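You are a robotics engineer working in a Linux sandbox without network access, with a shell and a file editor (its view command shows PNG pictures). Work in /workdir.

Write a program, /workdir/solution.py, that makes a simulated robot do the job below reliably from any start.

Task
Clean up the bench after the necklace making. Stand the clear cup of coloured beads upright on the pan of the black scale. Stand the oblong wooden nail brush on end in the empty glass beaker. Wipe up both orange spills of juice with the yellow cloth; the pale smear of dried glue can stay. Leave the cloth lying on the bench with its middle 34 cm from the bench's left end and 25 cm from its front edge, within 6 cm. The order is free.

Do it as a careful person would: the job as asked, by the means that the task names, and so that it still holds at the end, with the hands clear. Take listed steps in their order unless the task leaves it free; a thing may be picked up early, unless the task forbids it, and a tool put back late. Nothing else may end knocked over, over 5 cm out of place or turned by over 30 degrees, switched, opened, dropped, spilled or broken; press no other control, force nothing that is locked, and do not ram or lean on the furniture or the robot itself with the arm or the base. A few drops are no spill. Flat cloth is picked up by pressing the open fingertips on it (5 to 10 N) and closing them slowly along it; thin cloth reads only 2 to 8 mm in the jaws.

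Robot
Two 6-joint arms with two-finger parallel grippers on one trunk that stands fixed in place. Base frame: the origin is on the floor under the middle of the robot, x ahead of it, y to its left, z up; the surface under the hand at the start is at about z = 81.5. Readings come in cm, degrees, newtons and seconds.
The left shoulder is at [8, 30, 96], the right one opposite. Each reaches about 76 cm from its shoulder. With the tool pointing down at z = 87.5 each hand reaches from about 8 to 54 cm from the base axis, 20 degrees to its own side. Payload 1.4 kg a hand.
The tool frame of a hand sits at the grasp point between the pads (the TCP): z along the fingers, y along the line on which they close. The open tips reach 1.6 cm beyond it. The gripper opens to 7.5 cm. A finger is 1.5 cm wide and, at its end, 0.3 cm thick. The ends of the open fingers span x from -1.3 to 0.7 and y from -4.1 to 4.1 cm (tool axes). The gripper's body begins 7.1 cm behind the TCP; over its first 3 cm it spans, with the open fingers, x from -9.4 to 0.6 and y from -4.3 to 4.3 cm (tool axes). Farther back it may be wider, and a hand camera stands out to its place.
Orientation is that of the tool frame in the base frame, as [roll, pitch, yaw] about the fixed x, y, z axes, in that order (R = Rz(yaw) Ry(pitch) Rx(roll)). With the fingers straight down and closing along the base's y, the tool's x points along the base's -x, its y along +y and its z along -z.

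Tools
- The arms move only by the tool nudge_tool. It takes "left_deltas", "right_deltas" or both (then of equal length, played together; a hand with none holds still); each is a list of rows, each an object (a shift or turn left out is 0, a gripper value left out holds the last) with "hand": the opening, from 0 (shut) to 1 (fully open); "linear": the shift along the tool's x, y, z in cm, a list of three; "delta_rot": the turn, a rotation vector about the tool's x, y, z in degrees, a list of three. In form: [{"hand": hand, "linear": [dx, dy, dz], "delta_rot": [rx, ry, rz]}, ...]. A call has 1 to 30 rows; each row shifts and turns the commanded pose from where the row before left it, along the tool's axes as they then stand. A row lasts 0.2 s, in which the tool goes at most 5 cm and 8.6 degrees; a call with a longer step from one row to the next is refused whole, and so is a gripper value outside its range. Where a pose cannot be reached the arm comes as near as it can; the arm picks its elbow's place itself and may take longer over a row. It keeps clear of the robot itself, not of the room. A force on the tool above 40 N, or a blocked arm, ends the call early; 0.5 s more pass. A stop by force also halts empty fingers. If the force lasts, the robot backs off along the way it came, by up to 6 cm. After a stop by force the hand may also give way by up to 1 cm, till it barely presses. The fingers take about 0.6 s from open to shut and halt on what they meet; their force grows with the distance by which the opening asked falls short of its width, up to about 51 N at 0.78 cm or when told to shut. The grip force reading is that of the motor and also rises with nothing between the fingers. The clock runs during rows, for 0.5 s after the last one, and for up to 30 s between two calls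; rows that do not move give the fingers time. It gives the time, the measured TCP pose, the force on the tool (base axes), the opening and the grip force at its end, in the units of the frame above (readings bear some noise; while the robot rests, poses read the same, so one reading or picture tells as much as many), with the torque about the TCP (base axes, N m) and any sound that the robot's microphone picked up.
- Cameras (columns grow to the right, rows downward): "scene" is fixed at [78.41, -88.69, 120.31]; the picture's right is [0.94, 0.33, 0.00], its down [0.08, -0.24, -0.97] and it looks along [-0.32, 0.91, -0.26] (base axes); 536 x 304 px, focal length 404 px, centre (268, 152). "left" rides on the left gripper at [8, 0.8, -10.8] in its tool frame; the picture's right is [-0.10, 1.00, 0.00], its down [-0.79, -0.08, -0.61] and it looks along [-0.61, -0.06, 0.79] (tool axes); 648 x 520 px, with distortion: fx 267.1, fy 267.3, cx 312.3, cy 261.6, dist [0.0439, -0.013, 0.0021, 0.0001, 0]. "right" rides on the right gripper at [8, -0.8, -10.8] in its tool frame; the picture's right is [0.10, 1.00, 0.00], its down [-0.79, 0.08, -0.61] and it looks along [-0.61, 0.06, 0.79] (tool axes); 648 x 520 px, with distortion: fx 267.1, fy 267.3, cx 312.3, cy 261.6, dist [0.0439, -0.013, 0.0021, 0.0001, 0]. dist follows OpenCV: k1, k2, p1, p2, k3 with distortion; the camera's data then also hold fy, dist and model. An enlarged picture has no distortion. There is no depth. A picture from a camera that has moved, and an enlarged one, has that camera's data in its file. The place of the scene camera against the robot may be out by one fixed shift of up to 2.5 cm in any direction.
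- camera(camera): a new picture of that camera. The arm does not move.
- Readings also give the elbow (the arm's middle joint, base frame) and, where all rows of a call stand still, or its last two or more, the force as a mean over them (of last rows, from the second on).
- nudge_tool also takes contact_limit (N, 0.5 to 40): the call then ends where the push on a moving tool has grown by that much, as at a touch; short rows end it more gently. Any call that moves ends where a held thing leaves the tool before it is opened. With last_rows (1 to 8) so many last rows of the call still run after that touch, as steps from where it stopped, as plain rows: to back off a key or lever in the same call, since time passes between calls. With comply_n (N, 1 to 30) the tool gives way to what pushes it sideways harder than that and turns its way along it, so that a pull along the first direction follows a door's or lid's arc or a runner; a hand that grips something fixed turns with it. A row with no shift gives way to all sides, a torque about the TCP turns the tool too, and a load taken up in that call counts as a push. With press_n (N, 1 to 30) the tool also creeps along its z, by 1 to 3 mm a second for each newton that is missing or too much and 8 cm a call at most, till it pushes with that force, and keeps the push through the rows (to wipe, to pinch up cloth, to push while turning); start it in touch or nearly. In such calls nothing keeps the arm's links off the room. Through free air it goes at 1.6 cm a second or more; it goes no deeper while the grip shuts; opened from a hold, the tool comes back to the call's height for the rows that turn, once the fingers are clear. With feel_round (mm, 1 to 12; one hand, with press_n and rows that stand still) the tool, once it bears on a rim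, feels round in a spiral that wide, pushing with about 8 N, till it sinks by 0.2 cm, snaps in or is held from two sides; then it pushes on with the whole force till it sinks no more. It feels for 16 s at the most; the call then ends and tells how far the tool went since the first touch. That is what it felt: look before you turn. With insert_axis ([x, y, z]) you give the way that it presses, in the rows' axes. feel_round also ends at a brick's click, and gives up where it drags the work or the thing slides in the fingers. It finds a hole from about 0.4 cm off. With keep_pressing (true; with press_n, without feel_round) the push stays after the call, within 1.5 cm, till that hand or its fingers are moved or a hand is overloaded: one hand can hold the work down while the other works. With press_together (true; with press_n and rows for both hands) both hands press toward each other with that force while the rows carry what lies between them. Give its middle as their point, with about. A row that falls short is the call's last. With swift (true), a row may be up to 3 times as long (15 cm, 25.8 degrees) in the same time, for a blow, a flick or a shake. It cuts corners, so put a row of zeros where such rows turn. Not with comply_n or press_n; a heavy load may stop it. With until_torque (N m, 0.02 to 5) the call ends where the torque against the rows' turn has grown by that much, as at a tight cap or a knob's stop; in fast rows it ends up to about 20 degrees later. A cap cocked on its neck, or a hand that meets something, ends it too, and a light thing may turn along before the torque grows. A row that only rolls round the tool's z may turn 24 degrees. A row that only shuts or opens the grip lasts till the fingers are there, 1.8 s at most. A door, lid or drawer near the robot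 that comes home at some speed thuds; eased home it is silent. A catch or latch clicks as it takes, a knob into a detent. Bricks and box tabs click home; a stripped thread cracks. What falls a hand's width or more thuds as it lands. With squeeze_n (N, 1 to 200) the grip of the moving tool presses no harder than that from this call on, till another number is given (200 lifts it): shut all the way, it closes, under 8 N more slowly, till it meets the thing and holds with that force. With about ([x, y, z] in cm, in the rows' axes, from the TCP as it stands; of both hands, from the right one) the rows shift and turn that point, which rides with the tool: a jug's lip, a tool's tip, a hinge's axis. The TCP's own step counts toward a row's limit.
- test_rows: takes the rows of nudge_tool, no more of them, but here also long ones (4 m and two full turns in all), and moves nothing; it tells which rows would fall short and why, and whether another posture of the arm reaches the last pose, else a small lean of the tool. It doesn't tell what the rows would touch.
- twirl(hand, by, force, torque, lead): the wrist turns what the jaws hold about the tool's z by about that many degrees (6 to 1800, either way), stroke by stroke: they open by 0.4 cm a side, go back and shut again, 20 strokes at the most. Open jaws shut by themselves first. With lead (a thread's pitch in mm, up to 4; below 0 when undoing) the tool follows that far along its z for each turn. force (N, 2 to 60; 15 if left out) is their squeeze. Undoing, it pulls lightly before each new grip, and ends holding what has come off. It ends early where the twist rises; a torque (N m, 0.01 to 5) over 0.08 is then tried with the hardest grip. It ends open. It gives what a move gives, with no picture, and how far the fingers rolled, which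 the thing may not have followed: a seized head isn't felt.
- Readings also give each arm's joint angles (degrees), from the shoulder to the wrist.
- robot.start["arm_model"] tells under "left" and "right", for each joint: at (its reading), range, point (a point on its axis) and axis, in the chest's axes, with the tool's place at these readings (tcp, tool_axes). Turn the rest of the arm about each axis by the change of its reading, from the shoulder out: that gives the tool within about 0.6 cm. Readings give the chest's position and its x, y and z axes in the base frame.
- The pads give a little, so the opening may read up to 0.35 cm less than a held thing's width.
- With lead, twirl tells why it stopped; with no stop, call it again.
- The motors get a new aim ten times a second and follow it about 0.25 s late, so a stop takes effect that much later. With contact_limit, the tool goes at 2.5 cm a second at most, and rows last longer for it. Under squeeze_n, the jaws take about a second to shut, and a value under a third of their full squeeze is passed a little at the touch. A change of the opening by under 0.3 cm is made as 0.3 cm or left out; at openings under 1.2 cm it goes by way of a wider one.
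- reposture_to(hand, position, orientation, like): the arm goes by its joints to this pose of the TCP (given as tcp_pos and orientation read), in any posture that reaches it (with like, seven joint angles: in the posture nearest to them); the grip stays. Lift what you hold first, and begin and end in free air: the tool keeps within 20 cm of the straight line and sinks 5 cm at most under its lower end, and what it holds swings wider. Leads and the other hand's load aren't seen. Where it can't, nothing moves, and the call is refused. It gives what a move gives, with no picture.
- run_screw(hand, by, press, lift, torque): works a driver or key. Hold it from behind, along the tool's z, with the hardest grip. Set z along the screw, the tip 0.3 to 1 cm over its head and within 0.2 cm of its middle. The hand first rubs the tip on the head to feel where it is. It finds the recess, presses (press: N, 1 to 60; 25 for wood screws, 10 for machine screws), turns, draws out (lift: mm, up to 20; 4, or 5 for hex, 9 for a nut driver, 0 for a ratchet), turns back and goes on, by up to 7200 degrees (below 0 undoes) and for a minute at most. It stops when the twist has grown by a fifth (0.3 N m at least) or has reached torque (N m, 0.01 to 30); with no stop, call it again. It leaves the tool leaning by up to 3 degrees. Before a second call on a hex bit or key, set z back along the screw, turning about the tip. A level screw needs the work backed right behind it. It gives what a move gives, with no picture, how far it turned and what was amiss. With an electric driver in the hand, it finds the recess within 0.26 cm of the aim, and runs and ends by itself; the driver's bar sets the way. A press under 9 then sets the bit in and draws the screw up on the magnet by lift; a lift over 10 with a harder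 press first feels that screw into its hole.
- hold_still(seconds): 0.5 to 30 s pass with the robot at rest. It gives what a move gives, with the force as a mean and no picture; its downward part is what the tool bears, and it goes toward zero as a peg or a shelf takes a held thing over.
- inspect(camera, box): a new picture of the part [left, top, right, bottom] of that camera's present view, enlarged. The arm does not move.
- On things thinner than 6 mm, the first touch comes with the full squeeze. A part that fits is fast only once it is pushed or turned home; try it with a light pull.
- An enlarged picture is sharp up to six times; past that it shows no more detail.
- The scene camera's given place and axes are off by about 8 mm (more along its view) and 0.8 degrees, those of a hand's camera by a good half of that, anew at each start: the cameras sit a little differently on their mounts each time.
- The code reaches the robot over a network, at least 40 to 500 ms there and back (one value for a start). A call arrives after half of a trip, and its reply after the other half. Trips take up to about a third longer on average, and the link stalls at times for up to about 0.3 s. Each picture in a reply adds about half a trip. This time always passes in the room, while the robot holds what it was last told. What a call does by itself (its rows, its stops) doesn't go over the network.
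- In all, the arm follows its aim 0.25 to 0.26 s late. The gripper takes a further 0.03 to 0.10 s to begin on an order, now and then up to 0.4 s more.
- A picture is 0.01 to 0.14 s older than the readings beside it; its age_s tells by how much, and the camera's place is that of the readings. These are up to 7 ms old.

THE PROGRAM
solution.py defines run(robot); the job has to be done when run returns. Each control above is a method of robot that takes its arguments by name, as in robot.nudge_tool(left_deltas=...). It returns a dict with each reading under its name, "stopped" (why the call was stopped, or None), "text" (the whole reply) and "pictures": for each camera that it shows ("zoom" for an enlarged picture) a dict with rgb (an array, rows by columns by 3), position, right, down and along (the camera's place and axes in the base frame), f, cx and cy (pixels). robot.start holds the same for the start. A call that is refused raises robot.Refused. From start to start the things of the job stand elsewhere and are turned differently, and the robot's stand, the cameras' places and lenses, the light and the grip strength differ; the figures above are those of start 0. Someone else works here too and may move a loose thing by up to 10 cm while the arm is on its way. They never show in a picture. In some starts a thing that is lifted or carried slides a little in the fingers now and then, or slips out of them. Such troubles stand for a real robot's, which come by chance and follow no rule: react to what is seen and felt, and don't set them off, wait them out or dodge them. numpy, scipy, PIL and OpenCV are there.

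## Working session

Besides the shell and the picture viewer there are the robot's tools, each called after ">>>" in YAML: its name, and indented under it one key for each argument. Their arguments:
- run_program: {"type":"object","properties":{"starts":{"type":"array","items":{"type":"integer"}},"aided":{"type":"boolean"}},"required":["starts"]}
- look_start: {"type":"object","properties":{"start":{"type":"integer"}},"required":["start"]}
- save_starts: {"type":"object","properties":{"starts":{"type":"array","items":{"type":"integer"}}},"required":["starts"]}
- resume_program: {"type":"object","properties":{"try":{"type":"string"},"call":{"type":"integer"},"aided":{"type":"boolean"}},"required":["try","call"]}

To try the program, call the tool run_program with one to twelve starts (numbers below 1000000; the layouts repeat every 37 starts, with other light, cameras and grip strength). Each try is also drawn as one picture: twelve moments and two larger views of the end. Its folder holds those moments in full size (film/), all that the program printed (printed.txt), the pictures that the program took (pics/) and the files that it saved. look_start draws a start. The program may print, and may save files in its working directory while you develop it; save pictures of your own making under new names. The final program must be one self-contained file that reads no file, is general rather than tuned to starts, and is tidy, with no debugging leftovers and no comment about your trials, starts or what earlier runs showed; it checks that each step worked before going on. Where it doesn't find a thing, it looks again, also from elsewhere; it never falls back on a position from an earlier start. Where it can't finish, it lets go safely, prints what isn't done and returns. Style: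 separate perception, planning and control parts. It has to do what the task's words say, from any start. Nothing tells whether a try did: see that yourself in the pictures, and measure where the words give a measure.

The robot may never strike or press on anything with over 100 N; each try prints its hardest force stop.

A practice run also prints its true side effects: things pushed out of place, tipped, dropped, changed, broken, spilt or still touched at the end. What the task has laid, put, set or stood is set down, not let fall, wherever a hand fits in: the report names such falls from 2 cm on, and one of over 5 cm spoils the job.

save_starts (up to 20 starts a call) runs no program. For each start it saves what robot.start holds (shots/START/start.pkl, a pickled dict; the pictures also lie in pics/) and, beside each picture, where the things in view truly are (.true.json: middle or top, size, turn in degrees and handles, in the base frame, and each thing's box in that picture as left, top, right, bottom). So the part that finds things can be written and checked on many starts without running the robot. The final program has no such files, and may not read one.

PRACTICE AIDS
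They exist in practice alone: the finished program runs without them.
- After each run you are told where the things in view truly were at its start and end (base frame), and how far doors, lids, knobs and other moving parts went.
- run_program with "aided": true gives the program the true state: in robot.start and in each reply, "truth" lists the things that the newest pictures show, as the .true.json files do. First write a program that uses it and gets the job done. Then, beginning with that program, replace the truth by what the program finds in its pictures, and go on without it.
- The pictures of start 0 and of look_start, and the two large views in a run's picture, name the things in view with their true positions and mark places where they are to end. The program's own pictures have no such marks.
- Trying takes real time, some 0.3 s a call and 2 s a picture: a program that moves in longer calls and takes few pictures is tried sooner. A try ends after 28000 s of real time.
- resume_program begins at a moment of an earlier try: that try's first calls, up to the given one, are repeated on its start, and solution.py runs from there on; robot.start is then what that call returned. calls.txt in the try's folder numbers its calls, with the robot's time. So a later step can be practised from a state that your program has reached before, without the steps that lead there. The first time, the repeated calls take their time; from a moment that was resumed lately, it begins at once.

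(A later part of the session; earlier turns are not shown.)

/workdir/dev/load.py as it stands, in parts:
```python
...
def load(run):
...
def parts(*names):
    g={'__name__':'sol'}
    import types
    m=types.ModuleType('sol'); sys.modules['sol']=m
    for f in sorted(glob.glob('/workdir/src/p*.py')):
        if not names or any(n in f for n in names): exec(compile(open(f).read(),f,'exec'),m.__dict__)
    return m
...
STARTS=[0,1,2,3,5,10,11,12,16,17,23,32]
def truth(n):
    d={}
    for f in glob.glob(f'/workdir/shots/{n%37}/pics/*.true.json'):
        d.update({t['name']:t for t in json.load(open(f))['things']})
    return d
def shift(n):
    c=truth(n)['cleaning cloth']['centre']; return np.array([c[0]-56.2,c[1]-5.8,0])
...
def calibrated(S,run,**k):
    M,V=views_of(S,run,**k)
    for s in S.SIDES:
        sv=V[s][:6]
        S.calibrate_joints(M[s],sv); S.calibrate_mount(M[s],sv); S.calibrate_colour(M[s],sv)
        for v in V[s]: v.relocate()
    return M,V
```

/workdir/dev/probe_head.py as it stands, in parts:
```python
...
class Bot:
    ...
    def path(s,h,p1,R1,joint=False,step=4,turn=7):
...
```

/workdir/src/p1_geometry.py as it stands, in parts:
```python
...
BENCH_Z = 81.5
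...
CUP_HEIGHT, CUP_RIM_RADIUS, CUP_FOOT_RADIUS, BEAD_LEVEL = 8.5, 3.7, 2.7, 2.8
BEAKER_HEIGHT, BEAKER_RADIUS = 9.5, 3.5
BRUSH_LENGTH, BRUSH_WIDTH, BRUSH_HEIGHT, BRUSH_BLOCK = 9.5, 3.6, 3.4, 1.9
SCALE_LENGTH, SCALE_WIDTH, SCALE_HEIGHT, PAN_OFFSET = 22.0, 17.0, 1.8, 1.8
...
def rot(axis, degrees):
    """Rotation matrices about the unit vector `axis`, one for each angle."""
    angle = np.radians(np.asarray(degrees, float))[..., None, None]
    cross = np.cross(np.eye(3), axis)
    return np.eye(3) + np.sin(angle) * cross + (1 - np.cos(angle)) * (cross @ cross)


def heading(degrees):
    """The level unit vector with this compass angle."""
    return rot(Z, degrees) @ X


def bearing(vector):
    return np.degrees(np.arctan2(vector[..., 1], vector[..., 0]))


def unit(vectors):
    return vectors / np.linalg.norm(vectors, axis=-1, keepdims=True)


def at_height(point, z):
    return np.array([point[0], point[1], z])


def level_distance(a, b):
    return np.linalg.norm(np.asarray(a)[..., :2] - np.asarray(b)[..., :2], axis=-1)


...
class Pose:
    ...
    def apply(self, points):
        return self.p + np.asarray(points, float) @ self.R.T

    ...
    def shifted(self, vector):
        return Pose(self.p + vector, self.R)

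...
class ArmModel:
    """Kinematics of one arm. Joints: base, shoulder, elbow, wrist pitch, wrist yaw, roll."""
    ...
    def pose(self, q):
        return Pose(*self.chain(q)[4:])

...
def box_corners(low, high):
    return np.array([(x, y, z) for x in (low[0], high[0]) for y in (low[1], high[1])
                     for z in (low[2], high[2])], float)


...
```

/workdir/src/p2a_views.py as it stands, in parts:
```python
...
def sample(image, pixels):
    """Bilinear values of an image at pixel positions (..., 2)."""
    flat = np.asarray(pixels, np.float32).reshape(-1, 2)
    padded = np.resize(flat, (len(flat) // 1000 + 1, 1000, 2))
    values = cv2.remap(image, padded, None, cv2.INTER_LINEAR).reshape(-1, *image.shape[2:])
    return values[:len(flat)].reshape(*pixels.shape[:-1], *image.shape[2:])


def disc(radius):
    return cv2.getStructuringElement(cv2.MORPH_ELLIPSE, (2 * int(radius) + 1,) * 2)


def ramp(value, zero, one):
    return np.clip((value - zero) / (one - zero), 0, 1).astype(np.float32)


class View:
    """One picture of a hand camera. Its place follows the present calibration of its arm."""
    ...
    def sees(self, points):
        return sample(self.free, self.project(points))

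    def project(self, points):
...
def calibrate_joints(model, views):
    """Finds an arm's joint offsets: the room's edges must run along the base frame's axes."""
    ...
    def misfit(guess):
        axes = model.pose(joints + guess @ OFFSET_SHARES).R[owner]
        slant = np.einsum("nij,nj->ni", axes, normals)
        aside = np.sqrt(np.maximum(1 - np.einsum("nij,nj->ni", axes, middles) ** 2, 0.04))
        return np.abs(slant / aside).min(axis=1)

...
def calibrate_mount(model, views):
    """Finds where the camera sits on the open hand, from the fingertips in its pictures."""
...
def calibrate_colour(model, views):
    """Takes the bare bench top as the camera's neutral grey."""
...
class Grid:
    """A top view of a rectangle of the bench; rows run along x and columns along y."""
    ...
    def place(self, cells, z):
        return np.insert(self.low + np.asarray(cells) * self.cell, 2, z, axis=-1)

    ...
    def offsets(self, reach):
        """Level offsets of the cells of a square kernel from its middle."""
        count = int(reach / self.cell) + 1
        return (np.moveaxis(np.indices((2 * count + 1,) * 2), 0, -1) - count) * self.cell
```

View /workdir/view/a.png

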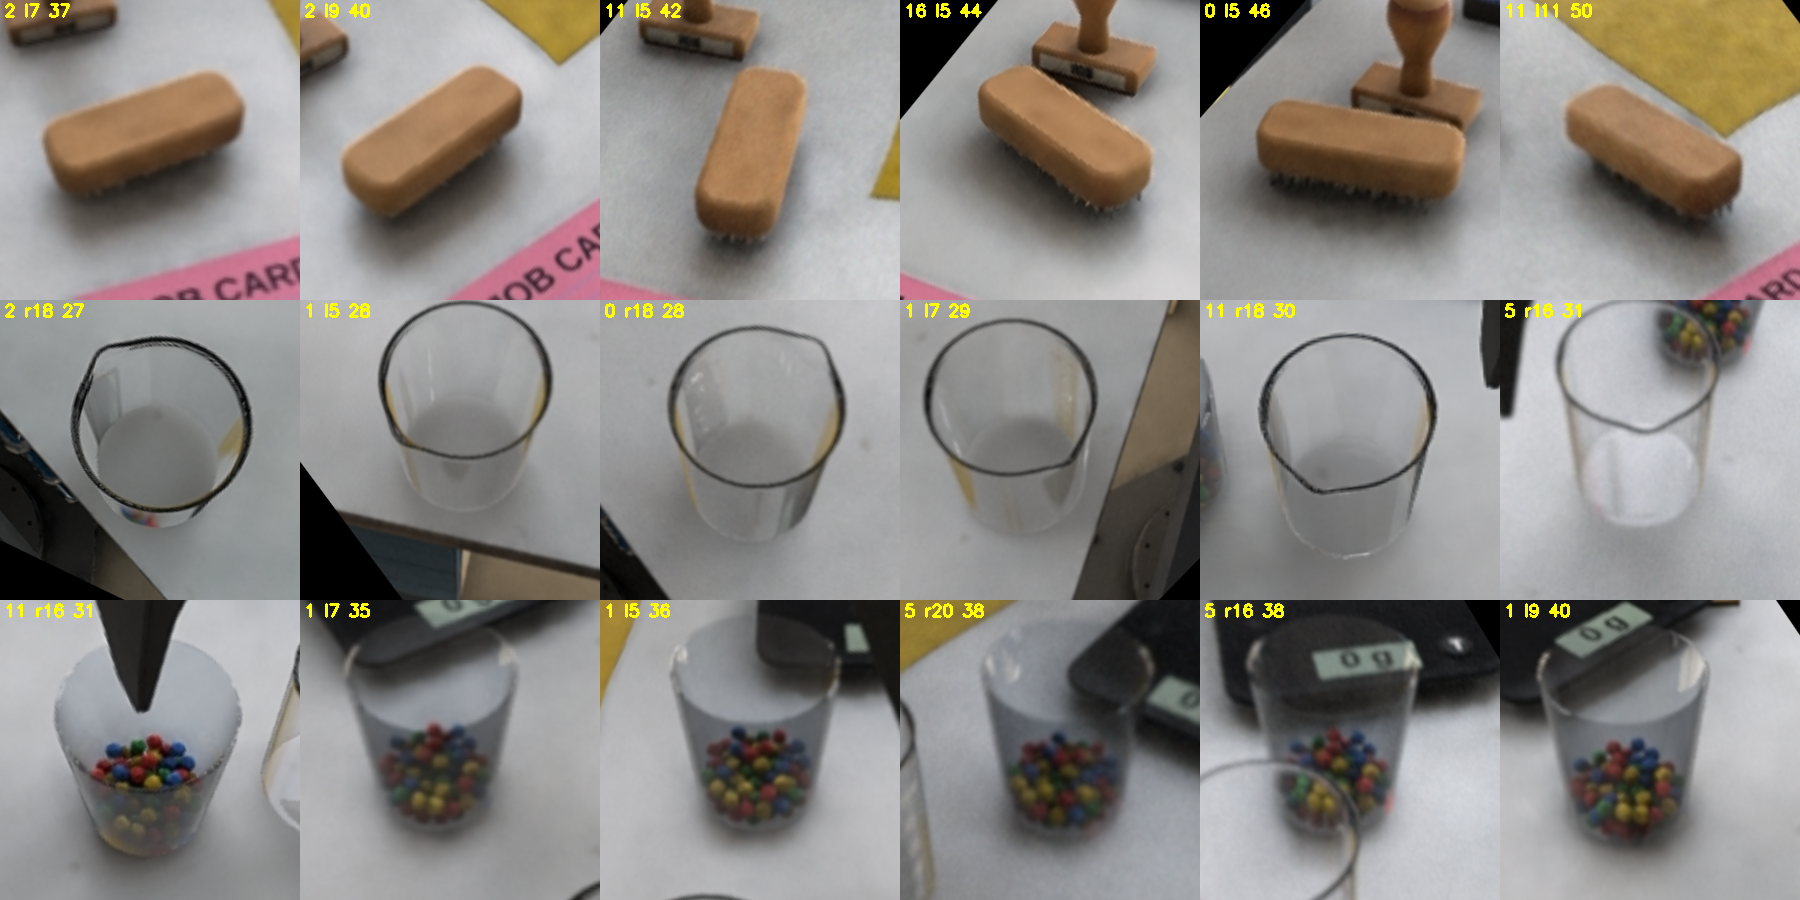

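```bash
cd /workdir && cat > src/p2b_finders.py <<'E'


# ======================================================================================
# Perception: finding the things
# ======================================================================================

def band(value, low, high, soft):
    return ramp(value, low - soft, low) * ramp(value, high + soft, high)


def is_bench(view):
    return ramp(view.saturation, 0.16, 0.10) * ramp(view.value, 0.5, 0.65)


def is_orange(view):
    """The colour shared by the juice and the wooden things."""
    return band(view.hue, 16, 32, 5) * ramp(view.saturation, 0.16, 0.34) * ramp(view.value, 0.1, 0.25)


def is_yellow(view):
    return band(view.hue, 38, 52, 5) * ramp(view.saturation, 0.35, 0.55)


def is_black(view):
    return ramp(view.value, 0.72, 0.52) * ramp(view.saturation * view.value, 0.16, 0.10)


def is_bead(hue):
    def feature(view):
        return (band((view.hue - hue + 180) % 360, 162, 198, 8)
                * ramp(view.saturation, 0.22, 0.4) * ramp(view.value, 0.1, 0.2))
    return feature


def log_value(view):
    return np.log(view.value + 0.1)


def top_view(views, feature, grid, z):
    """A feature's mean over the views at the height z, near views counting more, and its weight."""
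    points = grid.points(z)
    total, weight = np.zeros((2, *grid.shape), np.float32)
    for view in views:
        pixels = view.project(points)
        share = sample(view.free, pixels) * 900 / np.sum((points - view.camera.p) ** 2, axis=-1)
        total += share * sample(feature(view), pixels)
        weight += share
    return total / (weight + 1e-3), weight


def local_mean(image, kernel):
    kernel = kernel.astype(np.float32)
    return cv2.filter2D(image, -1, kernel / kernel.sum(), borderType=cv2.BORDER_CONSTANT)


def peaks(score, grid, z, count, apart):
    """The places of the highest scores, with their cells, best first."""
    score, points = score.copy(), grid.points(z)
    for _ in range(count):
        cell = np.unravel_index(score.argmax(), score.shape)
        yield points[cell], cell
        score[level_distance(points, points[cell]) < apart] = -np.inf


def rectangles(image, grid, length, width, count):
    """Where a rectangle best fills the image's bright parts: (x, y, heading) and the score."""
    headings, scores = np.arange(0, 180, 10), []
    for angle in headings:
        local = np.abs(grid.offsets(0.6 * length + 3) @ rot(Z, angle)[:2, :2])
        beyond = np.maximum(local[..., 0] - length / 2, local[..., 1] - width / 2)
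        scores.append(local_mean(image, beyond < -0.2)
                      - 0.6 * local_mean(image, (beyond > 0.8) & (beyond < 2.2)))
    best, which = np.max(scores, axis=0), np.argmax(scores, axis=0)
    return [(np.array([*point[:2], headings[which[cell]]]), best[cell])
            for point, cell in peaks(best, grid, 0, count, width)]


def circle(radius, z=0.0, count=36):
    return radius * heading(np.arange(count) * 360 / count) + z * Z


def rounded_block(length, width, bottom, top, corner, edge):
    """Surface points of a block with rounded upright corners and rounded top and bottom edges."""
    around = heading(np.arange(16) * 22.5 + 11.25)
    centres = np.sign(around) * [length / 2 - corner, width / 2 - corner, 0]
    levels = [(edge, bottom), (0.3 * edge, bottom + 0.3 * edge), (0, bottom + edge),
              (0, top - edge), (0.3 * edge, top - 0.3 * edge), (edge, top)]
    return np.concatenate([centres + (corner - inset) * around + z * Z for inset, z in levels])


def falling_edge(profile):
    return profile[:, :-6] - profile[:, 6:]


def any_edge(profile):
    return 4 * np.abs(falling_edge(profile))


def dark_line(profile):
    wide = np.pad(profile, ((0, 0), (5, 5)), mode="edge")
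    return 2.5 * (np.minimum(wide[:, :-16], wide[:, 16:]) - wide[:, 8:-8])


def fit_outline(views, parts, guess, spread, feature, response):
    """Moves convex parts till their outlines lie on the edges seen.

    `parts(values)` gives their points. Returns the values, the share of the outline in view that
    found an edge, and how many whole outlines were in view.
    """
    images = [feature(view) for view in views]
    values = np.array(guess, float)
    for reach in (1.1, 0.7, 0.45, 0.3):
        matches = [(view, index, *match_outline(view, image, points, reach, response))
                   for view, image in zip(views, images)
                   for index, points in enumerate(parts(values))
                   if view.sees(points).any()]

        def errors(trial):
            shapes = parts(trial)
            return np.concatenate([np.zeros(0)] + [
                np.sum((view.project(blend @ shapes[index]) - targets) * normals, axis=1)
                for view, index, blend, targets, normals, _ in matches])

        weights = np.concatenate([np.zeros(0)] + [match[-1] for match in matches])
        if weights.sum() < 8:
            return values, 0.0, 0.0
        noise = 0.6 + 4 * reach
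        values = least_squares(lambda trial: np.append(
            weights * np.arcsinh(errors(trial) / noise * 2), (trial - guess) / spread),
            values, x_scale=spread, max_nfev=8).x
    found = weights * (np.abs(errors(values)) < 2.0)
    return values, found.mean(), len(found) / OUTLINE_SAMPLES / len(parts(values))


OUTLINE_SAMPLES = 80


def match_outline(view, image, points, reach, response):
    """For spots along a convex part's outline, the strongest edge within `reach` cm across it."""
    pixels = view.project(points)
    hull = cv2.convexHull(pixels.astype(np.float32), returnPoints=False)[:, 0]
    sides = pixels[np.roll(hull, -1)] - pixels[hull]
    run = np.append(0, np.cumsum(np.linalg.norm(sides, axis=1) + 1e-6))
    position = np.interp(np.linspace(0, run[-1], OUTLINE_SAMPLES, endpoint=False), run,
                         np.arange(len(run)))
    side, part = position.astype(int), (position % 1)[:, None]
    pick = np.eye(len(points))
    blend = (1 - part) * pick[hull[side]] + part * pick[np.roll(hull, -1)[side]]
    spots, normals = view.project(blend @ points), unit(sides[side, ::-1] * [1, -1] + 1e-9)
    width = max(reach * view.matrix[0, 0] / np.linalg.norm(points.mean(axis=0) - view.camera.p), 2.5)
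    steps = np.arange(-int(2 * width) - 3, int(2 * width) + 4) / 2
    across = spots[:, None] + steps[:, None] * normals[:, None]
    strength = response(sample(image, across))
    best = (strength * np.exp(-0.5 * (steps[3:-3] / width) ** 2)).argmax(axis=1)
    targets = spots + steps[3 + best, None] * normals
    weights = ramp(strength[np.arange(len(best)), best], 0.1, 0.4)
    seen = sample(view.free, across).min(axis=1) > 0.5
    return blend[seen], targets[seen], normals[seen], weights[seen]


def on_bench(values):
    """The pose of a thing from x, y, heading and, if given, a rise over the bench's given height."""
    rise = values[3] if len(values) > 3 else 0.0
    return Pose(at_height(values, BENCH_Z + rise), rot(Z, values[2]))


def clearest(views, point, reach, count=2):
    """The views that show the surroundings of a point largest and least hidden."""
    around = point + np.concatenate([circle(reach, count=12), circle(reach / 2, count=6)])
    return sorted(views, key=lambda view: -view.sees(around).mean() ** 3
                  / np.linalg.norm(point - view.camera.p))[:count]


def find_bench(views, grid):
    """The x of the bench's front edge and the y of its left end."""
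    bare, weight = top_view(views, is_bench, grid, BENCH_Z)
    seen = (weight > 0.05).astype(np.float32)

    def step(rows, axis, sense):
        profile = (bare * seen)[rows].sum(axis=1 - axis) / (seen[rows].sum(axis=1 - axis) + 5)
        known = seen[rows].sum(axis=1 - axis) > 10
        cells = int(3 / grid.cell)
        ahead = np.convolve(profile, np.repeat([sense, -sense], cells) / cells, "same")
        ahead *= np.convolve(known, np.ones(2 * cells), "same") == 2 * cells
        strong = np.flatnonzero(ahead > max(0.35, 0.6 * ahead.max()))
        if not len(strong):
            return None
        outermost = strong[0] if sense > 0 else strong[-1]
        near = np.arange(len(ahead))[max(outermost - cells, 0):outermost + cells]
        return near[ahead[near].argmax()] - 0.5

    front = step(slice(None), 0, 1)
    if front is None:
        return None
    left = step(slice(int(front + 1 / grid.cell), int(front + 30 / grid.cell)), 1, -1)
    return None if left is None else grid.place([front, left], BENCH_Z)


def find_scale(views, grid):
    """The pose of the scale; its x runs along the long side, away from the display."""
    black, _ = top_view(views, is_black, grid, BENCH_Z + SCALE_HEIGHT)
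    (guess, score), = rectangles(black, grid, SCALE_LENGTH, SCALE_WIDTH, 1)
    if score < 0.55:
        return None
    body = rounded_block(SCALE_LENGTH, SCALE_WIDTH, 0.3, SCALE_HEIGHT, 1.5, 0.1)
    views = clearest(views, on_bench(guess).p, 11)
    values, found, _ = fit_outline(views, lambda v: [on_bench(v).apply(body)], guess,
                                   np.array([1.0, 1.0, 6.0]), is_black, falling_edge)
    scale = on_bench(values)
    display = scale.apply([(sign * x, y, SCALE_HEIGHT) for sign in (1, -1)
                           for x in (7.5, 8.5, 9.5) for y in (-2, -1, 0, 1, 2)])
    pale = 1 - sample(black, (display[:, 1::-1] - grid.low[::-1]) / grid.cell).reshape(2, -1).mean(axis=1)
    return None if found < 0.3 else on_bench(values + [0, 0, 180 * (pale[0] > pale[1])])


CUP_OUTLINE = [np.concatenate([circle(CUP_FOOT_RADIUS, 0.1), circle(CUP_RIM_RADIUS - 0.1, CUP_HEIGHT)]),
               circle(CUP_RIM_RADIUS - 0.05, CUP_HEIGHT)]


def find_cup(views, grid, floor=BENCH_Z):
    """The middle of the cup's foot: where red, green and blue beads lie side by side."""
    level = floor + 0.7 * BEAD_LEVEL
    within = np.linalg.norm(grid.offsets(3), axis=-1) < 3
    colours = [top_view(views, is_bead(hue), grid, level)[0] for hue in (0, 140, 220)]
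    score = np.prod([np.sqrt(local_mean(c, within).clip(0, 0.15)) for c in colours], axis=0)
    (point, cell), = peaks(score, grid, level, 1, 0)
    if score[cell] < 0.003:
        return None
    points = grid.points(level)
    for _ in range(3):
        weight = np.sum(colours, axis=0) * (level_distance(points, point) < 4)
        point = np.tensordot(weight, points, 2) / weight.sum()
    values, found, _ = fit_outline(
        clearest(views, point + 3 * Z, 4), lambda v: [at_height(v, floor) + part for part in CUP_OUTLINE],
        point[:2], np.array([0.3, 0.3]), log_value, any_edge)
    return at_height(values, floor), point, found, score[cell]


def find_beaker(views, grid, others=()):
    """The middle of the beaker's dark rim. Its height is judged from its size in the picture."""
    def darkness(view):
        image = log_value(view)
        return ramp(cv2.morphologyEx(image, cv2.MORPH_BLACKHAT, disc(4)), 0.12, 0.45)

    z = BENCH_Z + BEAKER_HEIGHT
    radius = np.linalg.norm(grid.offsets(5.5), axis=-1)
    rim = circle(BEAKER_RADIUS)
    results = []
    for view in views:
        dark = cv2.dilate(top_view([view], darkness, grid, z)[0], disc(1))
        score = (local_mean(dark, np.abs(radius - BEAKER_RADIUS) < 0.25)
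                 - local_mean(dark, np.abs(np.abs(radius - BEAKER_RADIUS) - 1.3) < 0.3))
        for other in others:
            score[level_distance(grid.points(z), other) < 4] = 0
        for point, cell in peaks(score, grid, z, 2, 3):
            if score[cell] > 0.15:
                middle, found, seen = fit_outline([view], lambda v: [v + rim], point,
                                                  np.array([1.0, 1.0, 0.6]), log_value, dark_line)
                if found * seen > 0.4 and abs(middle[2] - z) < 2:
                    results.append((found * seen * score[cell], middle, view))
    return results


BRUSH_WOOD = rounded_block(BRUSH_LENGTH, BRUSH_WIDTH, BRUSH_HEIGHT / 2 - BRUSH_BLOCK,
                           BRUSH_HEIGHT / 2, 0.9, 0.4)


def find_brush(views, grid):
    """The pose of the lying brush: its middle, with x along its length."""
    def lying(values):
        return on_bench(values).shifted(BRUSH_HEIGHT / 2 * Z)

    wood, _ = top_view(views, is_orange, grid, BENCH_Z + BRUSH_HEIGHT - BRUSH_BLOCK / 2)
    results = []
    for guess, score in rectangles(wood, grid, BRUSH_LENGTH, BRUSH_WIDTH, 3):
        if score > 0.35:
            near = clearest(views, lying(guess).p, 5)
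            values, found, seen = fit_outline(
                near, lambda v: [lying(v).apply(BRUSH_WOOD)], np.append(guess, 0),
                np.array([1.0, 1.0, 15.0, 0.3]), is_orange, falling_edge)
            results.append((found, seen, score, values))
    return results
E
cat > /tmp/t.py <<'E'
import sys,time,warnings; sys.path.insert(0,'/workdir/dev'); warnings.simplefilter('ignore')
from load import *; from mont import mont
S=parts()
for n in STARTS:
    M,V=calibrated(S,f'009_start{n}'); T=truth(n); sh=shift(n); A=V['left']+V['right']
    G=S.Grid((12,-70),(85,80),0.4); t0=time.time()
    b=S.find_bench(A,G); sc=S.find_scale(A,G); c=S.find_cup(A,G); t1=time.time(); k=S.find_beaker(A,G,[c[0]]); t2=time.time(); br=S.find_brush(A,G)
    print(n,'bench',(b-sh-[20,40,0])[:2],'scale',None if sc is None else ((sc.p-sh-[60,-23,0])[:2],S.bearing(sc.R[:,0]).round()),'cup',(c[0]-T['bead cup']['centre'])[:2],(c[1]-T['bead cup']['centre'])[:2],np.round(c[2:],3),'t %.1f %.1f %.1f'%(t1-t0,t2-t1,time.time()-t2))
    print('   beaker',*[f"{q:.2f}{v.side[0]}{(m-T['lab beaker']['centre']-[0,0,4.8]).round(1)}" for q,m,v in sorted(k,key=lambda t:-t[0])])
    print('   brush',*[f"{np.array([f,s,q])}{np.r_[v[:2]-T['nail brush']['centre'][:2],(v[2]-T['nail brush']['yaw']+90)%180-90,v[3]].round(1)}" for f,s,q,v in br])
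E
python /tmp/t.py
```

```text
0 bench [-0.2 -0.2] scale (array([-0.42, -0.64]), np.float64(0.0)) cup [ 0.16 -0.04] [-0.03 -0.4 ] [0.72 0.01] t 0.7 0.5 0.3
   beaker 0.75r[ 0.4 -0.  -0.3] 0.70r[ 0.6  0.  -0.7] 0.61r[ 0.2 -0.4 -0.1] 0.37l[25.7 40.5 -1. ] 0.33l[ 53.7 -47.6   0.1] 0.25l[23.3 49.1 -0.2] 0.19r[ 46.7 -41.5  -0. ] 0.15l[53.  40.  -0.1] 0.14r[ 33.1 -27.2  -0.5] 0.13l[ 6.  76.9 -0.7]
   brush [0.69 1.79 0.9 ][ 0.  -0.5 -0.2 -0.5] [0.34 1.91 0.7 ][  3.5  -1.7 -72.   -1. ] [0.22 2.   0.55][ 5.  -0.8 87.2  1. ]
1 bench [ 1.  -0.2] scale (array([-2.07, -1.54]), np.float64(91.0)) cup [1.2  0.35] [1.03 0.6 ] [0.82 0.01] t 0.7 0.6 0.3
   beaker 0.75l[ 1.9 -0.2 -0.8] 0.75l[ 1.8 -0.2 -0.7] 0.32l[ 56.9 -49.1   0.6] 0.23l[1.3 0.5 0.2] 0.22r[ 25.3 -42.1   0.2] 0.22r[ 22.8 -58.2  -0.9] 0.21r[ 0.7 -0.2  0.3] 0.21r[ 1.  -0.2  0.1] 0.18l[31.4 30.9 -1.4] 0.17l[ 30.2 -10.2  -0.5] 0.15l[ 39.4 -22.6  -0.8] 0.14l[ 42.9 -20.7  -0.1]
   brush [0.9  2.   0.86][ 1.1  0.3 -2.1 -0.1] [0.49 2.   0.78][  3.8   2.9 -19.4  -0.1] [0.42 1.43 0.69][11.6 11.5 26.2  0.1]
2 bench [0.6 0.2] scale (array([-0.46, -0.28]), np.float64(1.0)) cup [0.26 0.04] [-0.69 -0.12] [0.86 0.01] t 0.7 0.7 0.3
   beaker 0.76r[ 0.5 -0.1 -0.6] 0.70r[ 0.6 -0.1 -0.5] 0.45r[ 0.4 -0.3 -0.3] 0.32r[20.8 12.8  0.1] 0.23r[ 32.6 -27.6  -0.7] 0.22l[0.6 0.5 0.8] 0.20r[ 48.7 -31.7  -0.2] 0.17r[ 42.9 -29.1  -0.2] 0.16l[ 8.7 80.9 -0.4] 0.14l[28.9 48.3  0.4] 0.12l[56.1 44.3 -0.1] 0.11l[ 43.5 -36.6   0.2]
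   brush [0.93 1.88 0.97][ 0.8  0.   2.6 -0.4] [0.43 2.   0.71][13.3  1.3 79.1 -0. ] [0.53 2.   0.58][ 0.8 -1.3  2.2 -0.1]
3 bench [0.6 0.2] scale (array([-0.26, -0.29]), np.float64(-0.0)) cup [ 0.69 -0.29] [0.05 0.05] [0.7  0.03] t 0.7 0.6 0.3
   beaker 0.83r[ 1.   0.5 -0.5] 0.67r[ 0.8  0.3 -0.4] 0.31r[ 1.   0.5 -0.6] 0.25l[ 18.4 -16.    0.1] 0.22l[21.8 52.3  0. ] 0.18r[ 38.3 -23.7  -0.1] 0.18r[ 28.5 -22.5  -0.7] 0.17r[ 44.3 -26.3  -0.1] 0.16l[52.8 49.4 -0. ]
   brush [1.   2.   0.95][ 2.   0.1  0.7 -0.7] [0.3  2.   0.64][13.   3.4 40.9 -0. ] [0.56 2.   0.58][ 2.5 -0.8  0.8 -0.4]
5 bench [ 1.4 -0.2] scale (array([-0.21, -0.21]), np.float64(-0.0)) cup [1.38 0.25] [ 1.19 -0.25] [0.86 0.01] t 0.7 0.6 0.3
   beaker 0.52r[ 1.6  0.2 -0.4] 0.39l[-0.1 -0.4  0.1] 0.38r[ 1.7  0.2 -0.4] 0.31r[ 1.7  0.4 -0.3] 0.30l[20.3 38.1 -1.1] 0.16l[26.4 41.3 -0.7] 0.15r[ 40.6 -30.1  -0.1] 0.15r[ 35. -28.  -0.]
   brush [0.92 1.62 0.96][-0.4 -0.1  1.2 -0. ] [0.27 2.   0.68][11.5 -3.7 81.5 -0.1] [0.35 1.86 0.56][ -9.4 -20.4 -13.4  -0.7]
10 bench [ 0.2 -0.4] scale (array([-0.48,  0.14]), np.float64(0.0)) cup [0.93 0.  ] [ 0.8  -0.88] [0.56 0.01] t 0.9 0.6 0.3
   beaker 0.74r[ 0.3  0.  -0.6] 0.72r[ 0.4  0.  -0.6] 0.49r[ 0.3 -0.1 -0.2] 0.20l[27.1 43.4 -0.7] 0.19l[-1.4 -0.8  0.8] 0.17r[ 48.9 -34.7  -0.3] 0.14l[28.6 44.   0.4]
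   brush [0.78 2.   0.94][-2.2  0.5 -0.3  0.9] [0.41 1.91 0.72][ 9.3  5.5 -5.5 -1.1] [0.66 1.73 0.6 ][-1.8 -0.  -0.5  0.1]
11 bench [-0.6 -0.2] scale (array([-1.53,  0.16]), np.float64(0.0)) cup [-0.35 -0.06] [0.04 0.39] [0.8  0.01] t 0.7 0.6 0.3
   beaker 0.79r[-0.3 -0.1 -0.2] 0.78r[-0.3 -0.  -0.3] 0.72r[-0.4  0.  -0.2] 0.33l[-0.  -0.5 -0.1] 0.30l[20.6 44.9 -0.8] 0.17r[ 27.1 -23.1   0. ] 0.14r[ 29.4 -22.9  -0.4] 0.14r[48.4 10.6  0.1] 0.12l[17.5 53.9  0.2]
   brush [0.99 2.   0.98][ 0.2 -0.1 -0.2 -0.7] [0.29 2.   0.66][ 12.3   5.4 -25.9  -0.6] [0.48 2.   0.58][ 1.8  0.1  0.1 -0.7]
12 bench [-1.   0.2] scale (array([-1.75,  0.01]), np.float64(0.0)) cup [-0.98 -0.26] [-0.67 -0.3 ] [0.81 0.01] t 0.7 0.6 0.3
   beaker 0.78r[-1.1 -0.2  0. ] 0.68r[-1.  -0.1 -0.3] 0.61r[-1.1  0.  -0.2] 0.30l[-1.3  0.6  0.2] 0.28l[25.4 40.8 -0.8] 0.22l[ 17.9 -24.4   0.4] 0.18r[ 32.  -27.5   0.1] 0.17r[ 45.6 -41.7   0.1] 0.15l[53.5 41.3  0.1] 0.11r[52.5  5.6  0.2]
   brush [0.83 1.81 0.98][-1.   0.2  1.1 -0.2] [0.27 2.   0.68][12.  -1.4 76.2 -0.2] [0.57 1.73 0.58][-0.9 -1.3  1.5 -0.2]
16 bench [-1.   0.2] scale (array([-1.67, -0.52]), np.float64(0.0)) cup [-0.87 -0.09] [-1.16 -0.02] [0.71 0.01] t 1.1 0.8 0.3
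   beaker 0.58r[-1.  -0.1  0. ] 0.53r[-0.9  0.1  0.2] 0.35l[13.7 36.7 -0.7] 0.29l[11.9 45.8 -0.4] 0.24l[  6.8 -27.4   0.5] 0.24l[  6.4 -21.8   0.1] 0.17l[40.9 36.9 -0.2] 0.16r[ 20.2 -31.1   0. ] 0.14r[ 24.3 -32.6   0.7] 0.12l[-5.8 74.1 -1.4] 0.11r[41.5  3.2  0.2]
   brush [0.88 1.7  0.94][ 0.5 -0.3 -2.6  0.1] [0.43 1.81 0.71][  4.8   1.8 -83.   -0.3] [0.27 2.   0.61][ 10.1   1.6 -58.8   0.8]
17 bench [-0.6 -0.2] scale (array([-1.65,  0.53]), np.float64(0.0)) cup [-0.84  0.4 ] [-1.45 -0.23] [0.75 0.02] t 0.7 0.6 0.3
   beaker 0.71r[-1.2  0.  -0.1] 0.61r[-1.1  0.2 -0.3] 0.55r[-0.9  0.3 -0.2] 0.37l[20.4 51.4 -0.2] 0.36l[22.  41.7 -0.8] 0.22l[ 0.8 -1.  -0.1] 0.20r[ 42.2 -38.6   0. ] 0.18r[ 28.5 -24.7   0.3] 0.16l[50.2 41.3 -0.2] 0.14l[ 37.4 -31.9   0.3] 0.12r[ 27.2 -29.1   0. ]
   brush [0.98 1.84 0.93][ 1.4 -0.6 -0.2 -1. ] [0.28 2.   0.65][ 10.3   7.1 -24.3  -0.2] [0.29 2.   0.57][-12.6  -8.2  46.5  -0.4]
23 bench [-0.4  0.4] scale None cup [-0.36  0.14] [-0.72 -0.  ] [0.85 0.01] t 0.7 0.5 0.3
   beaker 0.51l[-0.6  0.2 -0.4] 0.45r[-0.2  0.4  0.3] 0.33l[-0.6  0.3 -0.1] 0.29l[27.1 30.5 -0.9] 0.25l[-0.7  0.3 -0.3] 0.20r[ 51.9 -50.5  -0.7] 0.20r[ 21.5 -44.1   0.3] 0.17r[ 18.3 -56.9   0.1] 0.16l[ 35.3 -25.   -0.7]
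   brush [0.76 1.95 0.97][-0.8  0.4 -2.9 -0. ] [0.45 1.91 0.7 ][ 13.4   5.9 -15.2  -0.3] [0.4  1.84 0.66][12.4  4.9 20.8 -0.8]
32 bench [-0.6 -0.4] scale (array([-1.34, -0.25]), np.float64(-0.0)) cup [-0.67 -0.12] [-1.26 -0.17] [0.85 0.01] t 0.7 0.5 0.3
   beaker 0.63r[-0.4 -0.2 -0.3] 0.58r[-0.2 -0.3 -0.5] 0.57r[-0.5 -0.3 -0.2] 0.29l[ 0.3 -0.9  0.1] 0.27r[21.9 20.8 -0.4] 0.21r[ 24.2 -31.3  -0.5] 0.19l[27.5 36.  -0.6] 0.18r[-0.7 -0.2 -0.1] 0.18l[19.9 44.1 -0.9] 0.17l[ 14.3 -43.6   0. ] 0.15l[21.1 44.7  0.3] 0.12l[48.7 43.9 -0.1] 0.12r[49.3 10.5  0.2] 0.11l[ 25.2 -22.9   0.1]
   brush [1.   2.   0.97][ 0.1 -0.4 -0.9 -0.2] [0.34 2.   0.64][11.4  2.2 -0.7 -0.7] [0.42 2.   0.61][ 1.3 -1.  -1.   0.2]
```

```bash
cd /workdir && cat dev/gt2.py dev/gt3.py | head -90; python dev/gt3.py 2>&1 | tail -30
```

```text
from gt import *
def truepose(e,n):
    h=e['cam']; c=Cam(e['pic']); p,R=pose(e['state'],h); m=hand_mask(c,p,R,e['state'][h+'_gripper_width'])
    D,sd,s,k,ok=manhattan(c,m); sh=shift(n)
    # model lines: axis, point, range along axis
    M=[(1,[28.19,0,81.68],20.6,33.4),(1,[35.81,0,81.68],20.6,33.4),(0,[0,20.65,81.68],28,36),(0,[0,33.35,81.68],28,36),
       (1,[20,0,81.5],-130,40),(0,[0,40,81.5],20,92),(1,[92,0,81.5],-130,40),(1,[71,0,83.25],-31,-15)]
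    cy=c.p[1]-sh[1]
    M.append((0,[0,-14.5,83.25 if cy<-14.5 else 81.9],49,71)); M.append((0,[0,-31.5,83.25 if cy>-31.5 else 81.9],49,71))
    r=c.ray(s)@D.T; r/=np.linalg.norm(r,axis=-1,keepdims=True); L=np.linalg.norm(s[:,0]-s[:,1],axis=1)
    obs=[]
    for i in np.where(ok)[0]:
        for j,(ax,P,a,b) in enumerate(M):
            if ax!=k[i]: continue
            P=np.array(P)+sh*(np.arange(3)!=ax); d=r[i].mean(0)
            if d[2]>-0.05: continue
            H=c.p+d*(P[2]-c.p[2])/d[2]
            if not a-1<H[ax]-sh[ax]<b+1: continue
            if abs(H[1-ax]-P[1-ax])*abs(d[2])<1.3: obs.append((ax,P,r[i],L[i],j))
    def res(x):
        Q=Rot.from_rotvec(np.radians(x[3:])).as_matrix(); out=[]
        for ax,P,rr,l,j in obs:
            nn=np.cross(np.eye(3)[ax],P-c.p-x[:3]); nn/=np.linalg.norm(nn)
            out+=list((rr@Q.T)@nn*267/0.7*min(1,np.sqrt(l/60)))
        return np.r_[out,x[:3]/2,x[3:]/sd]
    x=np.zeros(6)
    for fs in(8,3,1): sol=least_squares(res,x,loss='cauchy',f_scale=fs); x=sol.x
    sdp=np.sqrt(np.diag(np.linalg.pinv(sol.jac.T@sol.jac)))[:3]
    D=Rot.from_rotvec(np.radians(x[3:])).as_matrix()@D
    tcp=c.p+x[:3]+D@(p-c.p)-p
    return D,x[:3],tcp,sdp,sorted({o[4] for o in obs})
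if __name__=='__main__':
  for n in(3,4):
    L=pickle.load(open(f'/workdir/runs/005_start{n}/log.pkl','rb'))
    for i,e in enumerate(L):
        if e['cam']=='scene' or e['tag']=='zoom': continue
        D,dp,tcp,sd,js=truepose(e,n)
        if sd.max()<0.45: print(n,i,e['cam'],np.round(e['state'][e['cam']+'_tcp_pos']),'rot',np.degrees(Rot.from_matrix(D).as_rotvec()),'cam',dp,'tcp',tcp,'sd',sd,js)
from gt import *
for n in(3,4):
  L=pickle.load(open(f'/workdir/runs/005_start{n}/log.pkl','rb'))
  for h in('right','left'):
    A=Arm(h); obs=[]
    for i,e in enumerate(L):
        if e['cam']!=h or e['tag']=='zoom': continue
        c=Cam(e['pic']); p,R=pose(e['state'],h); m=hand_mask(c,p,R,e['state'][h+'_gripper_width'])
        D,sd,s,k,ok=manhattan(c,m); obs.append((A.ik(p,R),R,D,sd))
    def res(x,raw=False):
        out=[]
        for q,R,D,sd in obs:
            dq=np.array([x[0],x[1],0,0,x[2],x[3]]); p,R0=A.fk(q)
            dq[1]+=x[7]*(np.hypot(*(p-A.base)[:2])-35)/15
            Rm=A.fk(q+dq)[1]@Rot.from_rotvec(np.radians(x[4:7])).as_matrix()
            r=np.degrees(Rot.from_matrix(D@R@Rm.T).as_rotvec()); out.append(r if raw else r/sd)
        return np.array(out) if raw else np.r_[np.ravel(out),x[4:7]/0.45,x[7]/.5]
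    sol=least_squares(res,np.zeros(8),loss='soft_l1'); print(n,h,sol.x,np.sqrt(np.diag(np.linalg.inv(sol.jac.T@sol.jac)))); print(res(sol.x,1).T)
3 right [-0.46 -1.3  -0.79  4.71 -0.08 -0.25  0.    0.38] [0.27 0.12 0.1  0.52 0.11 0.11 0.45 0.18]
[[-0.03  0.    0.09  0.07 -0.15 -0.02 -0.45 -0.23  0.05 -0.02 -0.27 -0.4   0.58  1.08]
 [-0.43  0.21 -0.06 -0.09 -0.29  0.14 -0.86 -0.26 -0.04  0.11  0.02 -0.97  0.08 -0.82]
 [-0.05 -0.13  0.25  0.17 -0.24 -0.2   0.04  0.16  0.04 -0.01 -0.24 -0.06  0.05  0.11]]
3 left [ 1.3  -4.16  0.57  0.53  0.25  0.56  0.    0.63] [1.09 0.52 0.48 1.18 0.42 0.51 0.45 0.4 ]
[[-0.24 -0.02  0.13  0.26  0.03 -0.12  0.16  0.15 -0.07 -0.45]
 [-0.21  0.14 -0.18 -0.57 -0.3  -0.07 -0.23  0.5   0.46 -0.32]
 [ 0.09  0.01  0.09 -0.35  0.25 -0.21  0.07 -0.2   0.18 -0.1 ]]
4 right [-0.55  0.56 -0.76  1.24 -0.05 -0.37  0.    0.16] [0.29 0.13 0.11 0.53 0.12 0.11 0.45 0.17]
[[-0.13  0.07  0.04  0.02  0.27 -0.15 -2.02 -0.33 -0.02  0.02 -0.25 -0.56  0.61  0.91]
 [ 0.13  0.02 -0.01 -0.18  0.47 -0.13 -0.6  -0.21 -0.06 -0.01  0.04 -0.11  0.07 -0.1 ]
 [-0.12 -0.26  0.02  0.1   0.47 -0.09  0.05  0.2   0.13  0.04 -0.34 -0.32 -0.07  0.06]]
4 left [-0.29  1.26  0.29 -2.79  0.65  0.04 -0.    0.35] [0.81 0.42 0.42 0.92 0.45 0.38 0.45 0.29]
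[[-0.3   0.01  0.09  0.29  0.01  0.2   0.08  0.15 -0.07 -0.31]
 [-0.48  0.04 -0.22  0.78  0.48 -0.11 -0.09  0.13 -0.04 -0.17]
 [-0.12  0.06  0.18  0.36  0.38 -0.17 -0.04 -0.27 -0.08  0.  ]]
```

```bash
cd /workdir && cat > dev/landmarks.py <<'E'
import sys,time,warnings; sys.path.insert(0,'/workdir/dev'); warnings.simplefilter('ignore')
from load import *
S=parts()
def pink(v): return S.band(v.hue,325,352,8)*S.ramp(v.saturation,.1,.3)
def old_views(n):
    L=pickle.load(open(f'/workdir/runs/005_start{n}/log.pkl','rb')); st=pickle.load(open(f'/workdir/shots/{n}/start.pkl','rb'))
    M={s:S.ArmModel(s,st) for s in S.SIDES}; V={s:[] for s in S.SIDES}
    for i,e in enumerate(L):
        h=e['cam']
        if h=='scene' or e['tag']=='zoom': continue
        v=S.View(e['pic'],M[h],np.delete(e['state'][h+'_joint angles'],2),e['state'][h+'_gripper_width']); v.call=i; v.side=h; V[h].append(v)
    for s in M: S.calibrate_joints(M[s],V[s]); S.calibrate_mount(M[s],V[s]); S.calibrate_colour(M[s],V[s])
    return M,V
obs=[]
for n,run in [(n,0) for n in STARTS]+[(3,1),(4,1)]:
    M,V=old_views(n) if run else calibrated(S,f'009_start{n}'); T=truth(n); sh=shift(n)
    b=T['nail brush']
    marks=dict(card=(np.array([32,27,81.65])+sh,S.box_corners([-3.81,-6.35,0],[3.81,6.35,0.02]),pink,S.falling_edge),
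      beaker=(S.at_height(T['lab beaker']['centre'],90.9),S.circle(3.45),S.log_value,S.dark_line),
      brush=(np.array(b['centre']),S.BRUSH_WOOD@S.rot(S.Z,b['yaw']).T,S.is_orange,S.falling_edge))
    for s in M:
        for v in V[s]:
            for k,(c,body,f,r) in marks.items():
                if v.sees(c+body).mean()<.8 or np.linalg.norm(c-v.camera.p)>48: continue
                g=c+[-.4*M[s].offset[1:4].sum(),0,0]
                for _ in range(2): g,found,seen=S.fit_outline([v],lambda x:[x+body],g,np.array([2.,2,2]),f,r)
                if found*seen>.7: obs.append(dict(key=(n,run,s),k=k,q=v.joints,off=M[s].offset.copy(),model=M[s],mount=v.mount.shifted(M[s].camera_shift),c=c,local=v.camera.local(g),err=g-c))
for o in obs: o['base']=o['model'].base; o['sign']=o.pop('model').sign; o['mount']=(o['mount'].p,o['mount'].R)
pickle.dump(obs,open('/tmp/obs.pkl','wb')); print(len(obs),{k:sum(o['k']==k for o in obs) for k in marks})
E
python dev/landmarks.py; cat > /tmp/t.py <<'E'
import sys; sys.path.insert(0,'/workdir/dev')
from load import *
from scipy.optimize import least_squares
S=parts(); obs=pickle.load(open('/tmp/obs.pkl','rb')); st=pickle.load(open('/workdir/shots/0/start.pkl','rb'))
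M={s:S.ArmModel(s,st) for s in S.SIDES}; keys=sorted({o['key'] for o in obs}); K=np.array([keys.index(o['key']) for o in obs])
q=np.array([o['q'] for o in obs]); off=np.array([o['off'] for o in obs]); left=np.array([o['sign']>0 for o in obs]); mp=np.array([o['mount'][0] for o in obs]); mR=np.array([o['mount'][1] for o in obs])
loc=np.array([o['local'] for o in obs]); C=np.array([o['c'] for o in obs]); kind=np.array([['card','beaker','brush'].index(o['k']) for o in obs])
def err(x):
    a,b=x[:2]; d=off.copy(); p=off[:,3]; e=x[10:].reshape(-1,2)[K] if len(x)>10 else np.zeros((len(K),2))
    d[:,1]=a*p+x[2]+e[:,0]; d[:,2]=b*p+x[3]+e[:,1]; d[:,3]=p-d[:,1]-d[:,2]
    Pl,Pr=M['left'].pose(q+d),M['right'].pose(q+d); P=np.where(left[:,None],Pl.p,Pr.p); R=np.where(left[:,None,None],Pl.R,Pr.R)
    ray=np.einsum('nij,njk,nk->ni',R,mR,loc*(1+x[4:7][kind])[:,None]); E=P+np.einsum('nij,nj->ni',R,mp)+ray-C+x[7:10]
    return E,ray
def res(x,free):
    E,ray=err(x); r=np.linalg.norm(ray,axis=1,keepdims=True); u=ray/r; al=(E*u).sum(1,keepdims=True)
    return np.r_[((E-al*u)/(.1+.005*r)).ravel(),(al/(.012*r)).ravel(),x[:4]/free,x[4:7]/.05,x[7:10]/.01,x[10:]/1.0]
for name,n,free in(('none',10,1e-4),('shares',10,3),('per arm',10+2*len(keys),3)):
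    s=least_squares(res,np.zeros(n),args=(free,),loss='soft_l1'); E,_=err(s.x)
    print(name,round(s.cost),s.x[:7].round(3),'sd',np.sqrt(np.diag(np.linalg.inv(s.jac.T@s.jac)))[:4],'rms',np.sqrt((E**2).mean(0)),'mean',E.mean(0))
for i,k in enumerate(keys): print(k,(K==i).sum(),off[K==i][0][[0,3,4,5]],'extra',s.x[10+2*i:12+2*i])
E
python /tmp/t.py
```

```text
111 {'card': 39, 'beaker': 39, 'brush': 33}
none 399 [ 0.    0.   -0.   -0.    0.01  0.01 -0.01] sd [0. 0. 0. 0.] rms [1.01 0.35 0.37] mean [ 0.17 -0.07  0.01]
shares 188 [ 0.86 -0.93 -0.22 -0.08  0.01  0.01  0.01] sd [0.04 0.06 0.08 0.16] rms [0.35 0.5  0.41] mean [0.03 0.   0.01]
per arm 167 [ 0.88 -0.86 -0.25 -0.17  0.01  0.01  0.01] sd [0.1  0.12 0.22 0.27] rms [0.32 0.5  0.32] mean [0.01 0.01 0.02]
(0, 0, 'left') 5 [-0.06  0.74 -0.32  2.89] extra [-0.29 -0.19]
(0, 0, 'right') 3 [-0.71 -0.58  0.46  0.2 ] extra [ 0.09 -0.02]
(1, 0, 'left') 5 [-0.43 -3.29 -0.96 -3.13] extra [ 0.09 -0.28]
(2, 0, 'left') 5 [ 0.15 -1.86  1.53  1.41] extra [ 0.17 -0.67]
(2, 0, 'right') 2 [-0.16 -0.75  0.65  1.5 ] extra [ 0.09 -0.35]
(3, 0, 'left') 6 [-0.28 -3.98 -0.32 -1.2 ] extra [-0.07 -0.01]
(3, 0, 'right') 2 [-1.14 -1.46 -1.25  4.11] extra [-0.22 -0.12]
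(3, 1, 'left') 11 [-0.14 -3.83  0.09 -0.94] extra [-0.29  2.05]
(3, 1, 'right') 8 [-0.45 -1.41 -0.83  4.7 ] extra [0.05 0.21]
(4, 1, 'left') 6 [ 0.06  1.07 -0.3  -2.42] extra [ 0.43 -0.06]
(4, 1, 'right') 2 [-0.47  0.25 -0.62  1.38] extra [-0.31  0.82]
(5, 0, 'left') 6 [ 0.14  0.66 -0.29 -0.14] extra [ 0.12 -0.33]
(5, 0, 'right') 2 [-0.56 -3.34 -2.17 -1.94] extra [-0.1   0.06]
(10, 0, 'left') 4 [-0.89  3.53 -2.86  1.53] extra [-0.   -0.13]
(10, 0, 'right') 3 [ 0.26 -0.81  0.8   2.06] extra [ 0.27 -0.46]
(11, 0, 'left') 5 [-0.02  0.63 -2.15 -2.65] extra [-0.05 -0.29]
(11, 0, 'right') 3 [ 0.02  1.73  0.02 -0.67] extra [-0.39  0.44]
(12, 0, 'left') 5 [ 0.71  2.84  1.56 -4.05] extra [-0.31 -0.45]
(12, 0, 'right') 3 [ 0.25  2.54  0.39 -2.38] extra [ 0.22 -0.08]
(16, 0, 'left') 5 [ 0.15 -1.71  0.16  1.11] extra [ 0.26 -0.13]
(16, 0, 'right') 2 [-0.53  2.8  -0.21 -1.47] extra [-0.13  0.79]
(17, 0, 'left') 4 [ 0.29 -1.86 -0.44  4.02] extra [-0.12 -0.14]
(17, 0, 'right') 3 [ 0.38  2.62 -0.07  3.4 ] extra [ 0.06 -0.1 ]
(23, 0, 'left') 2 [ 0.03  2.11  0.91 -0.41] extra [0.07 0.21]
(23, 0, 'right') 1 [-0.3   0.6  -0.79  0.66] extra [0.31 0.82]
(32, 0, 'left') 5 [-0.64  0.02 -1.92  0.66] extra [ 0.03 -0.05]
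(32, 0, 'right') 3 [-0.19  1.46 -0.64 -3.41] extra [-0.03 -0.08]
```

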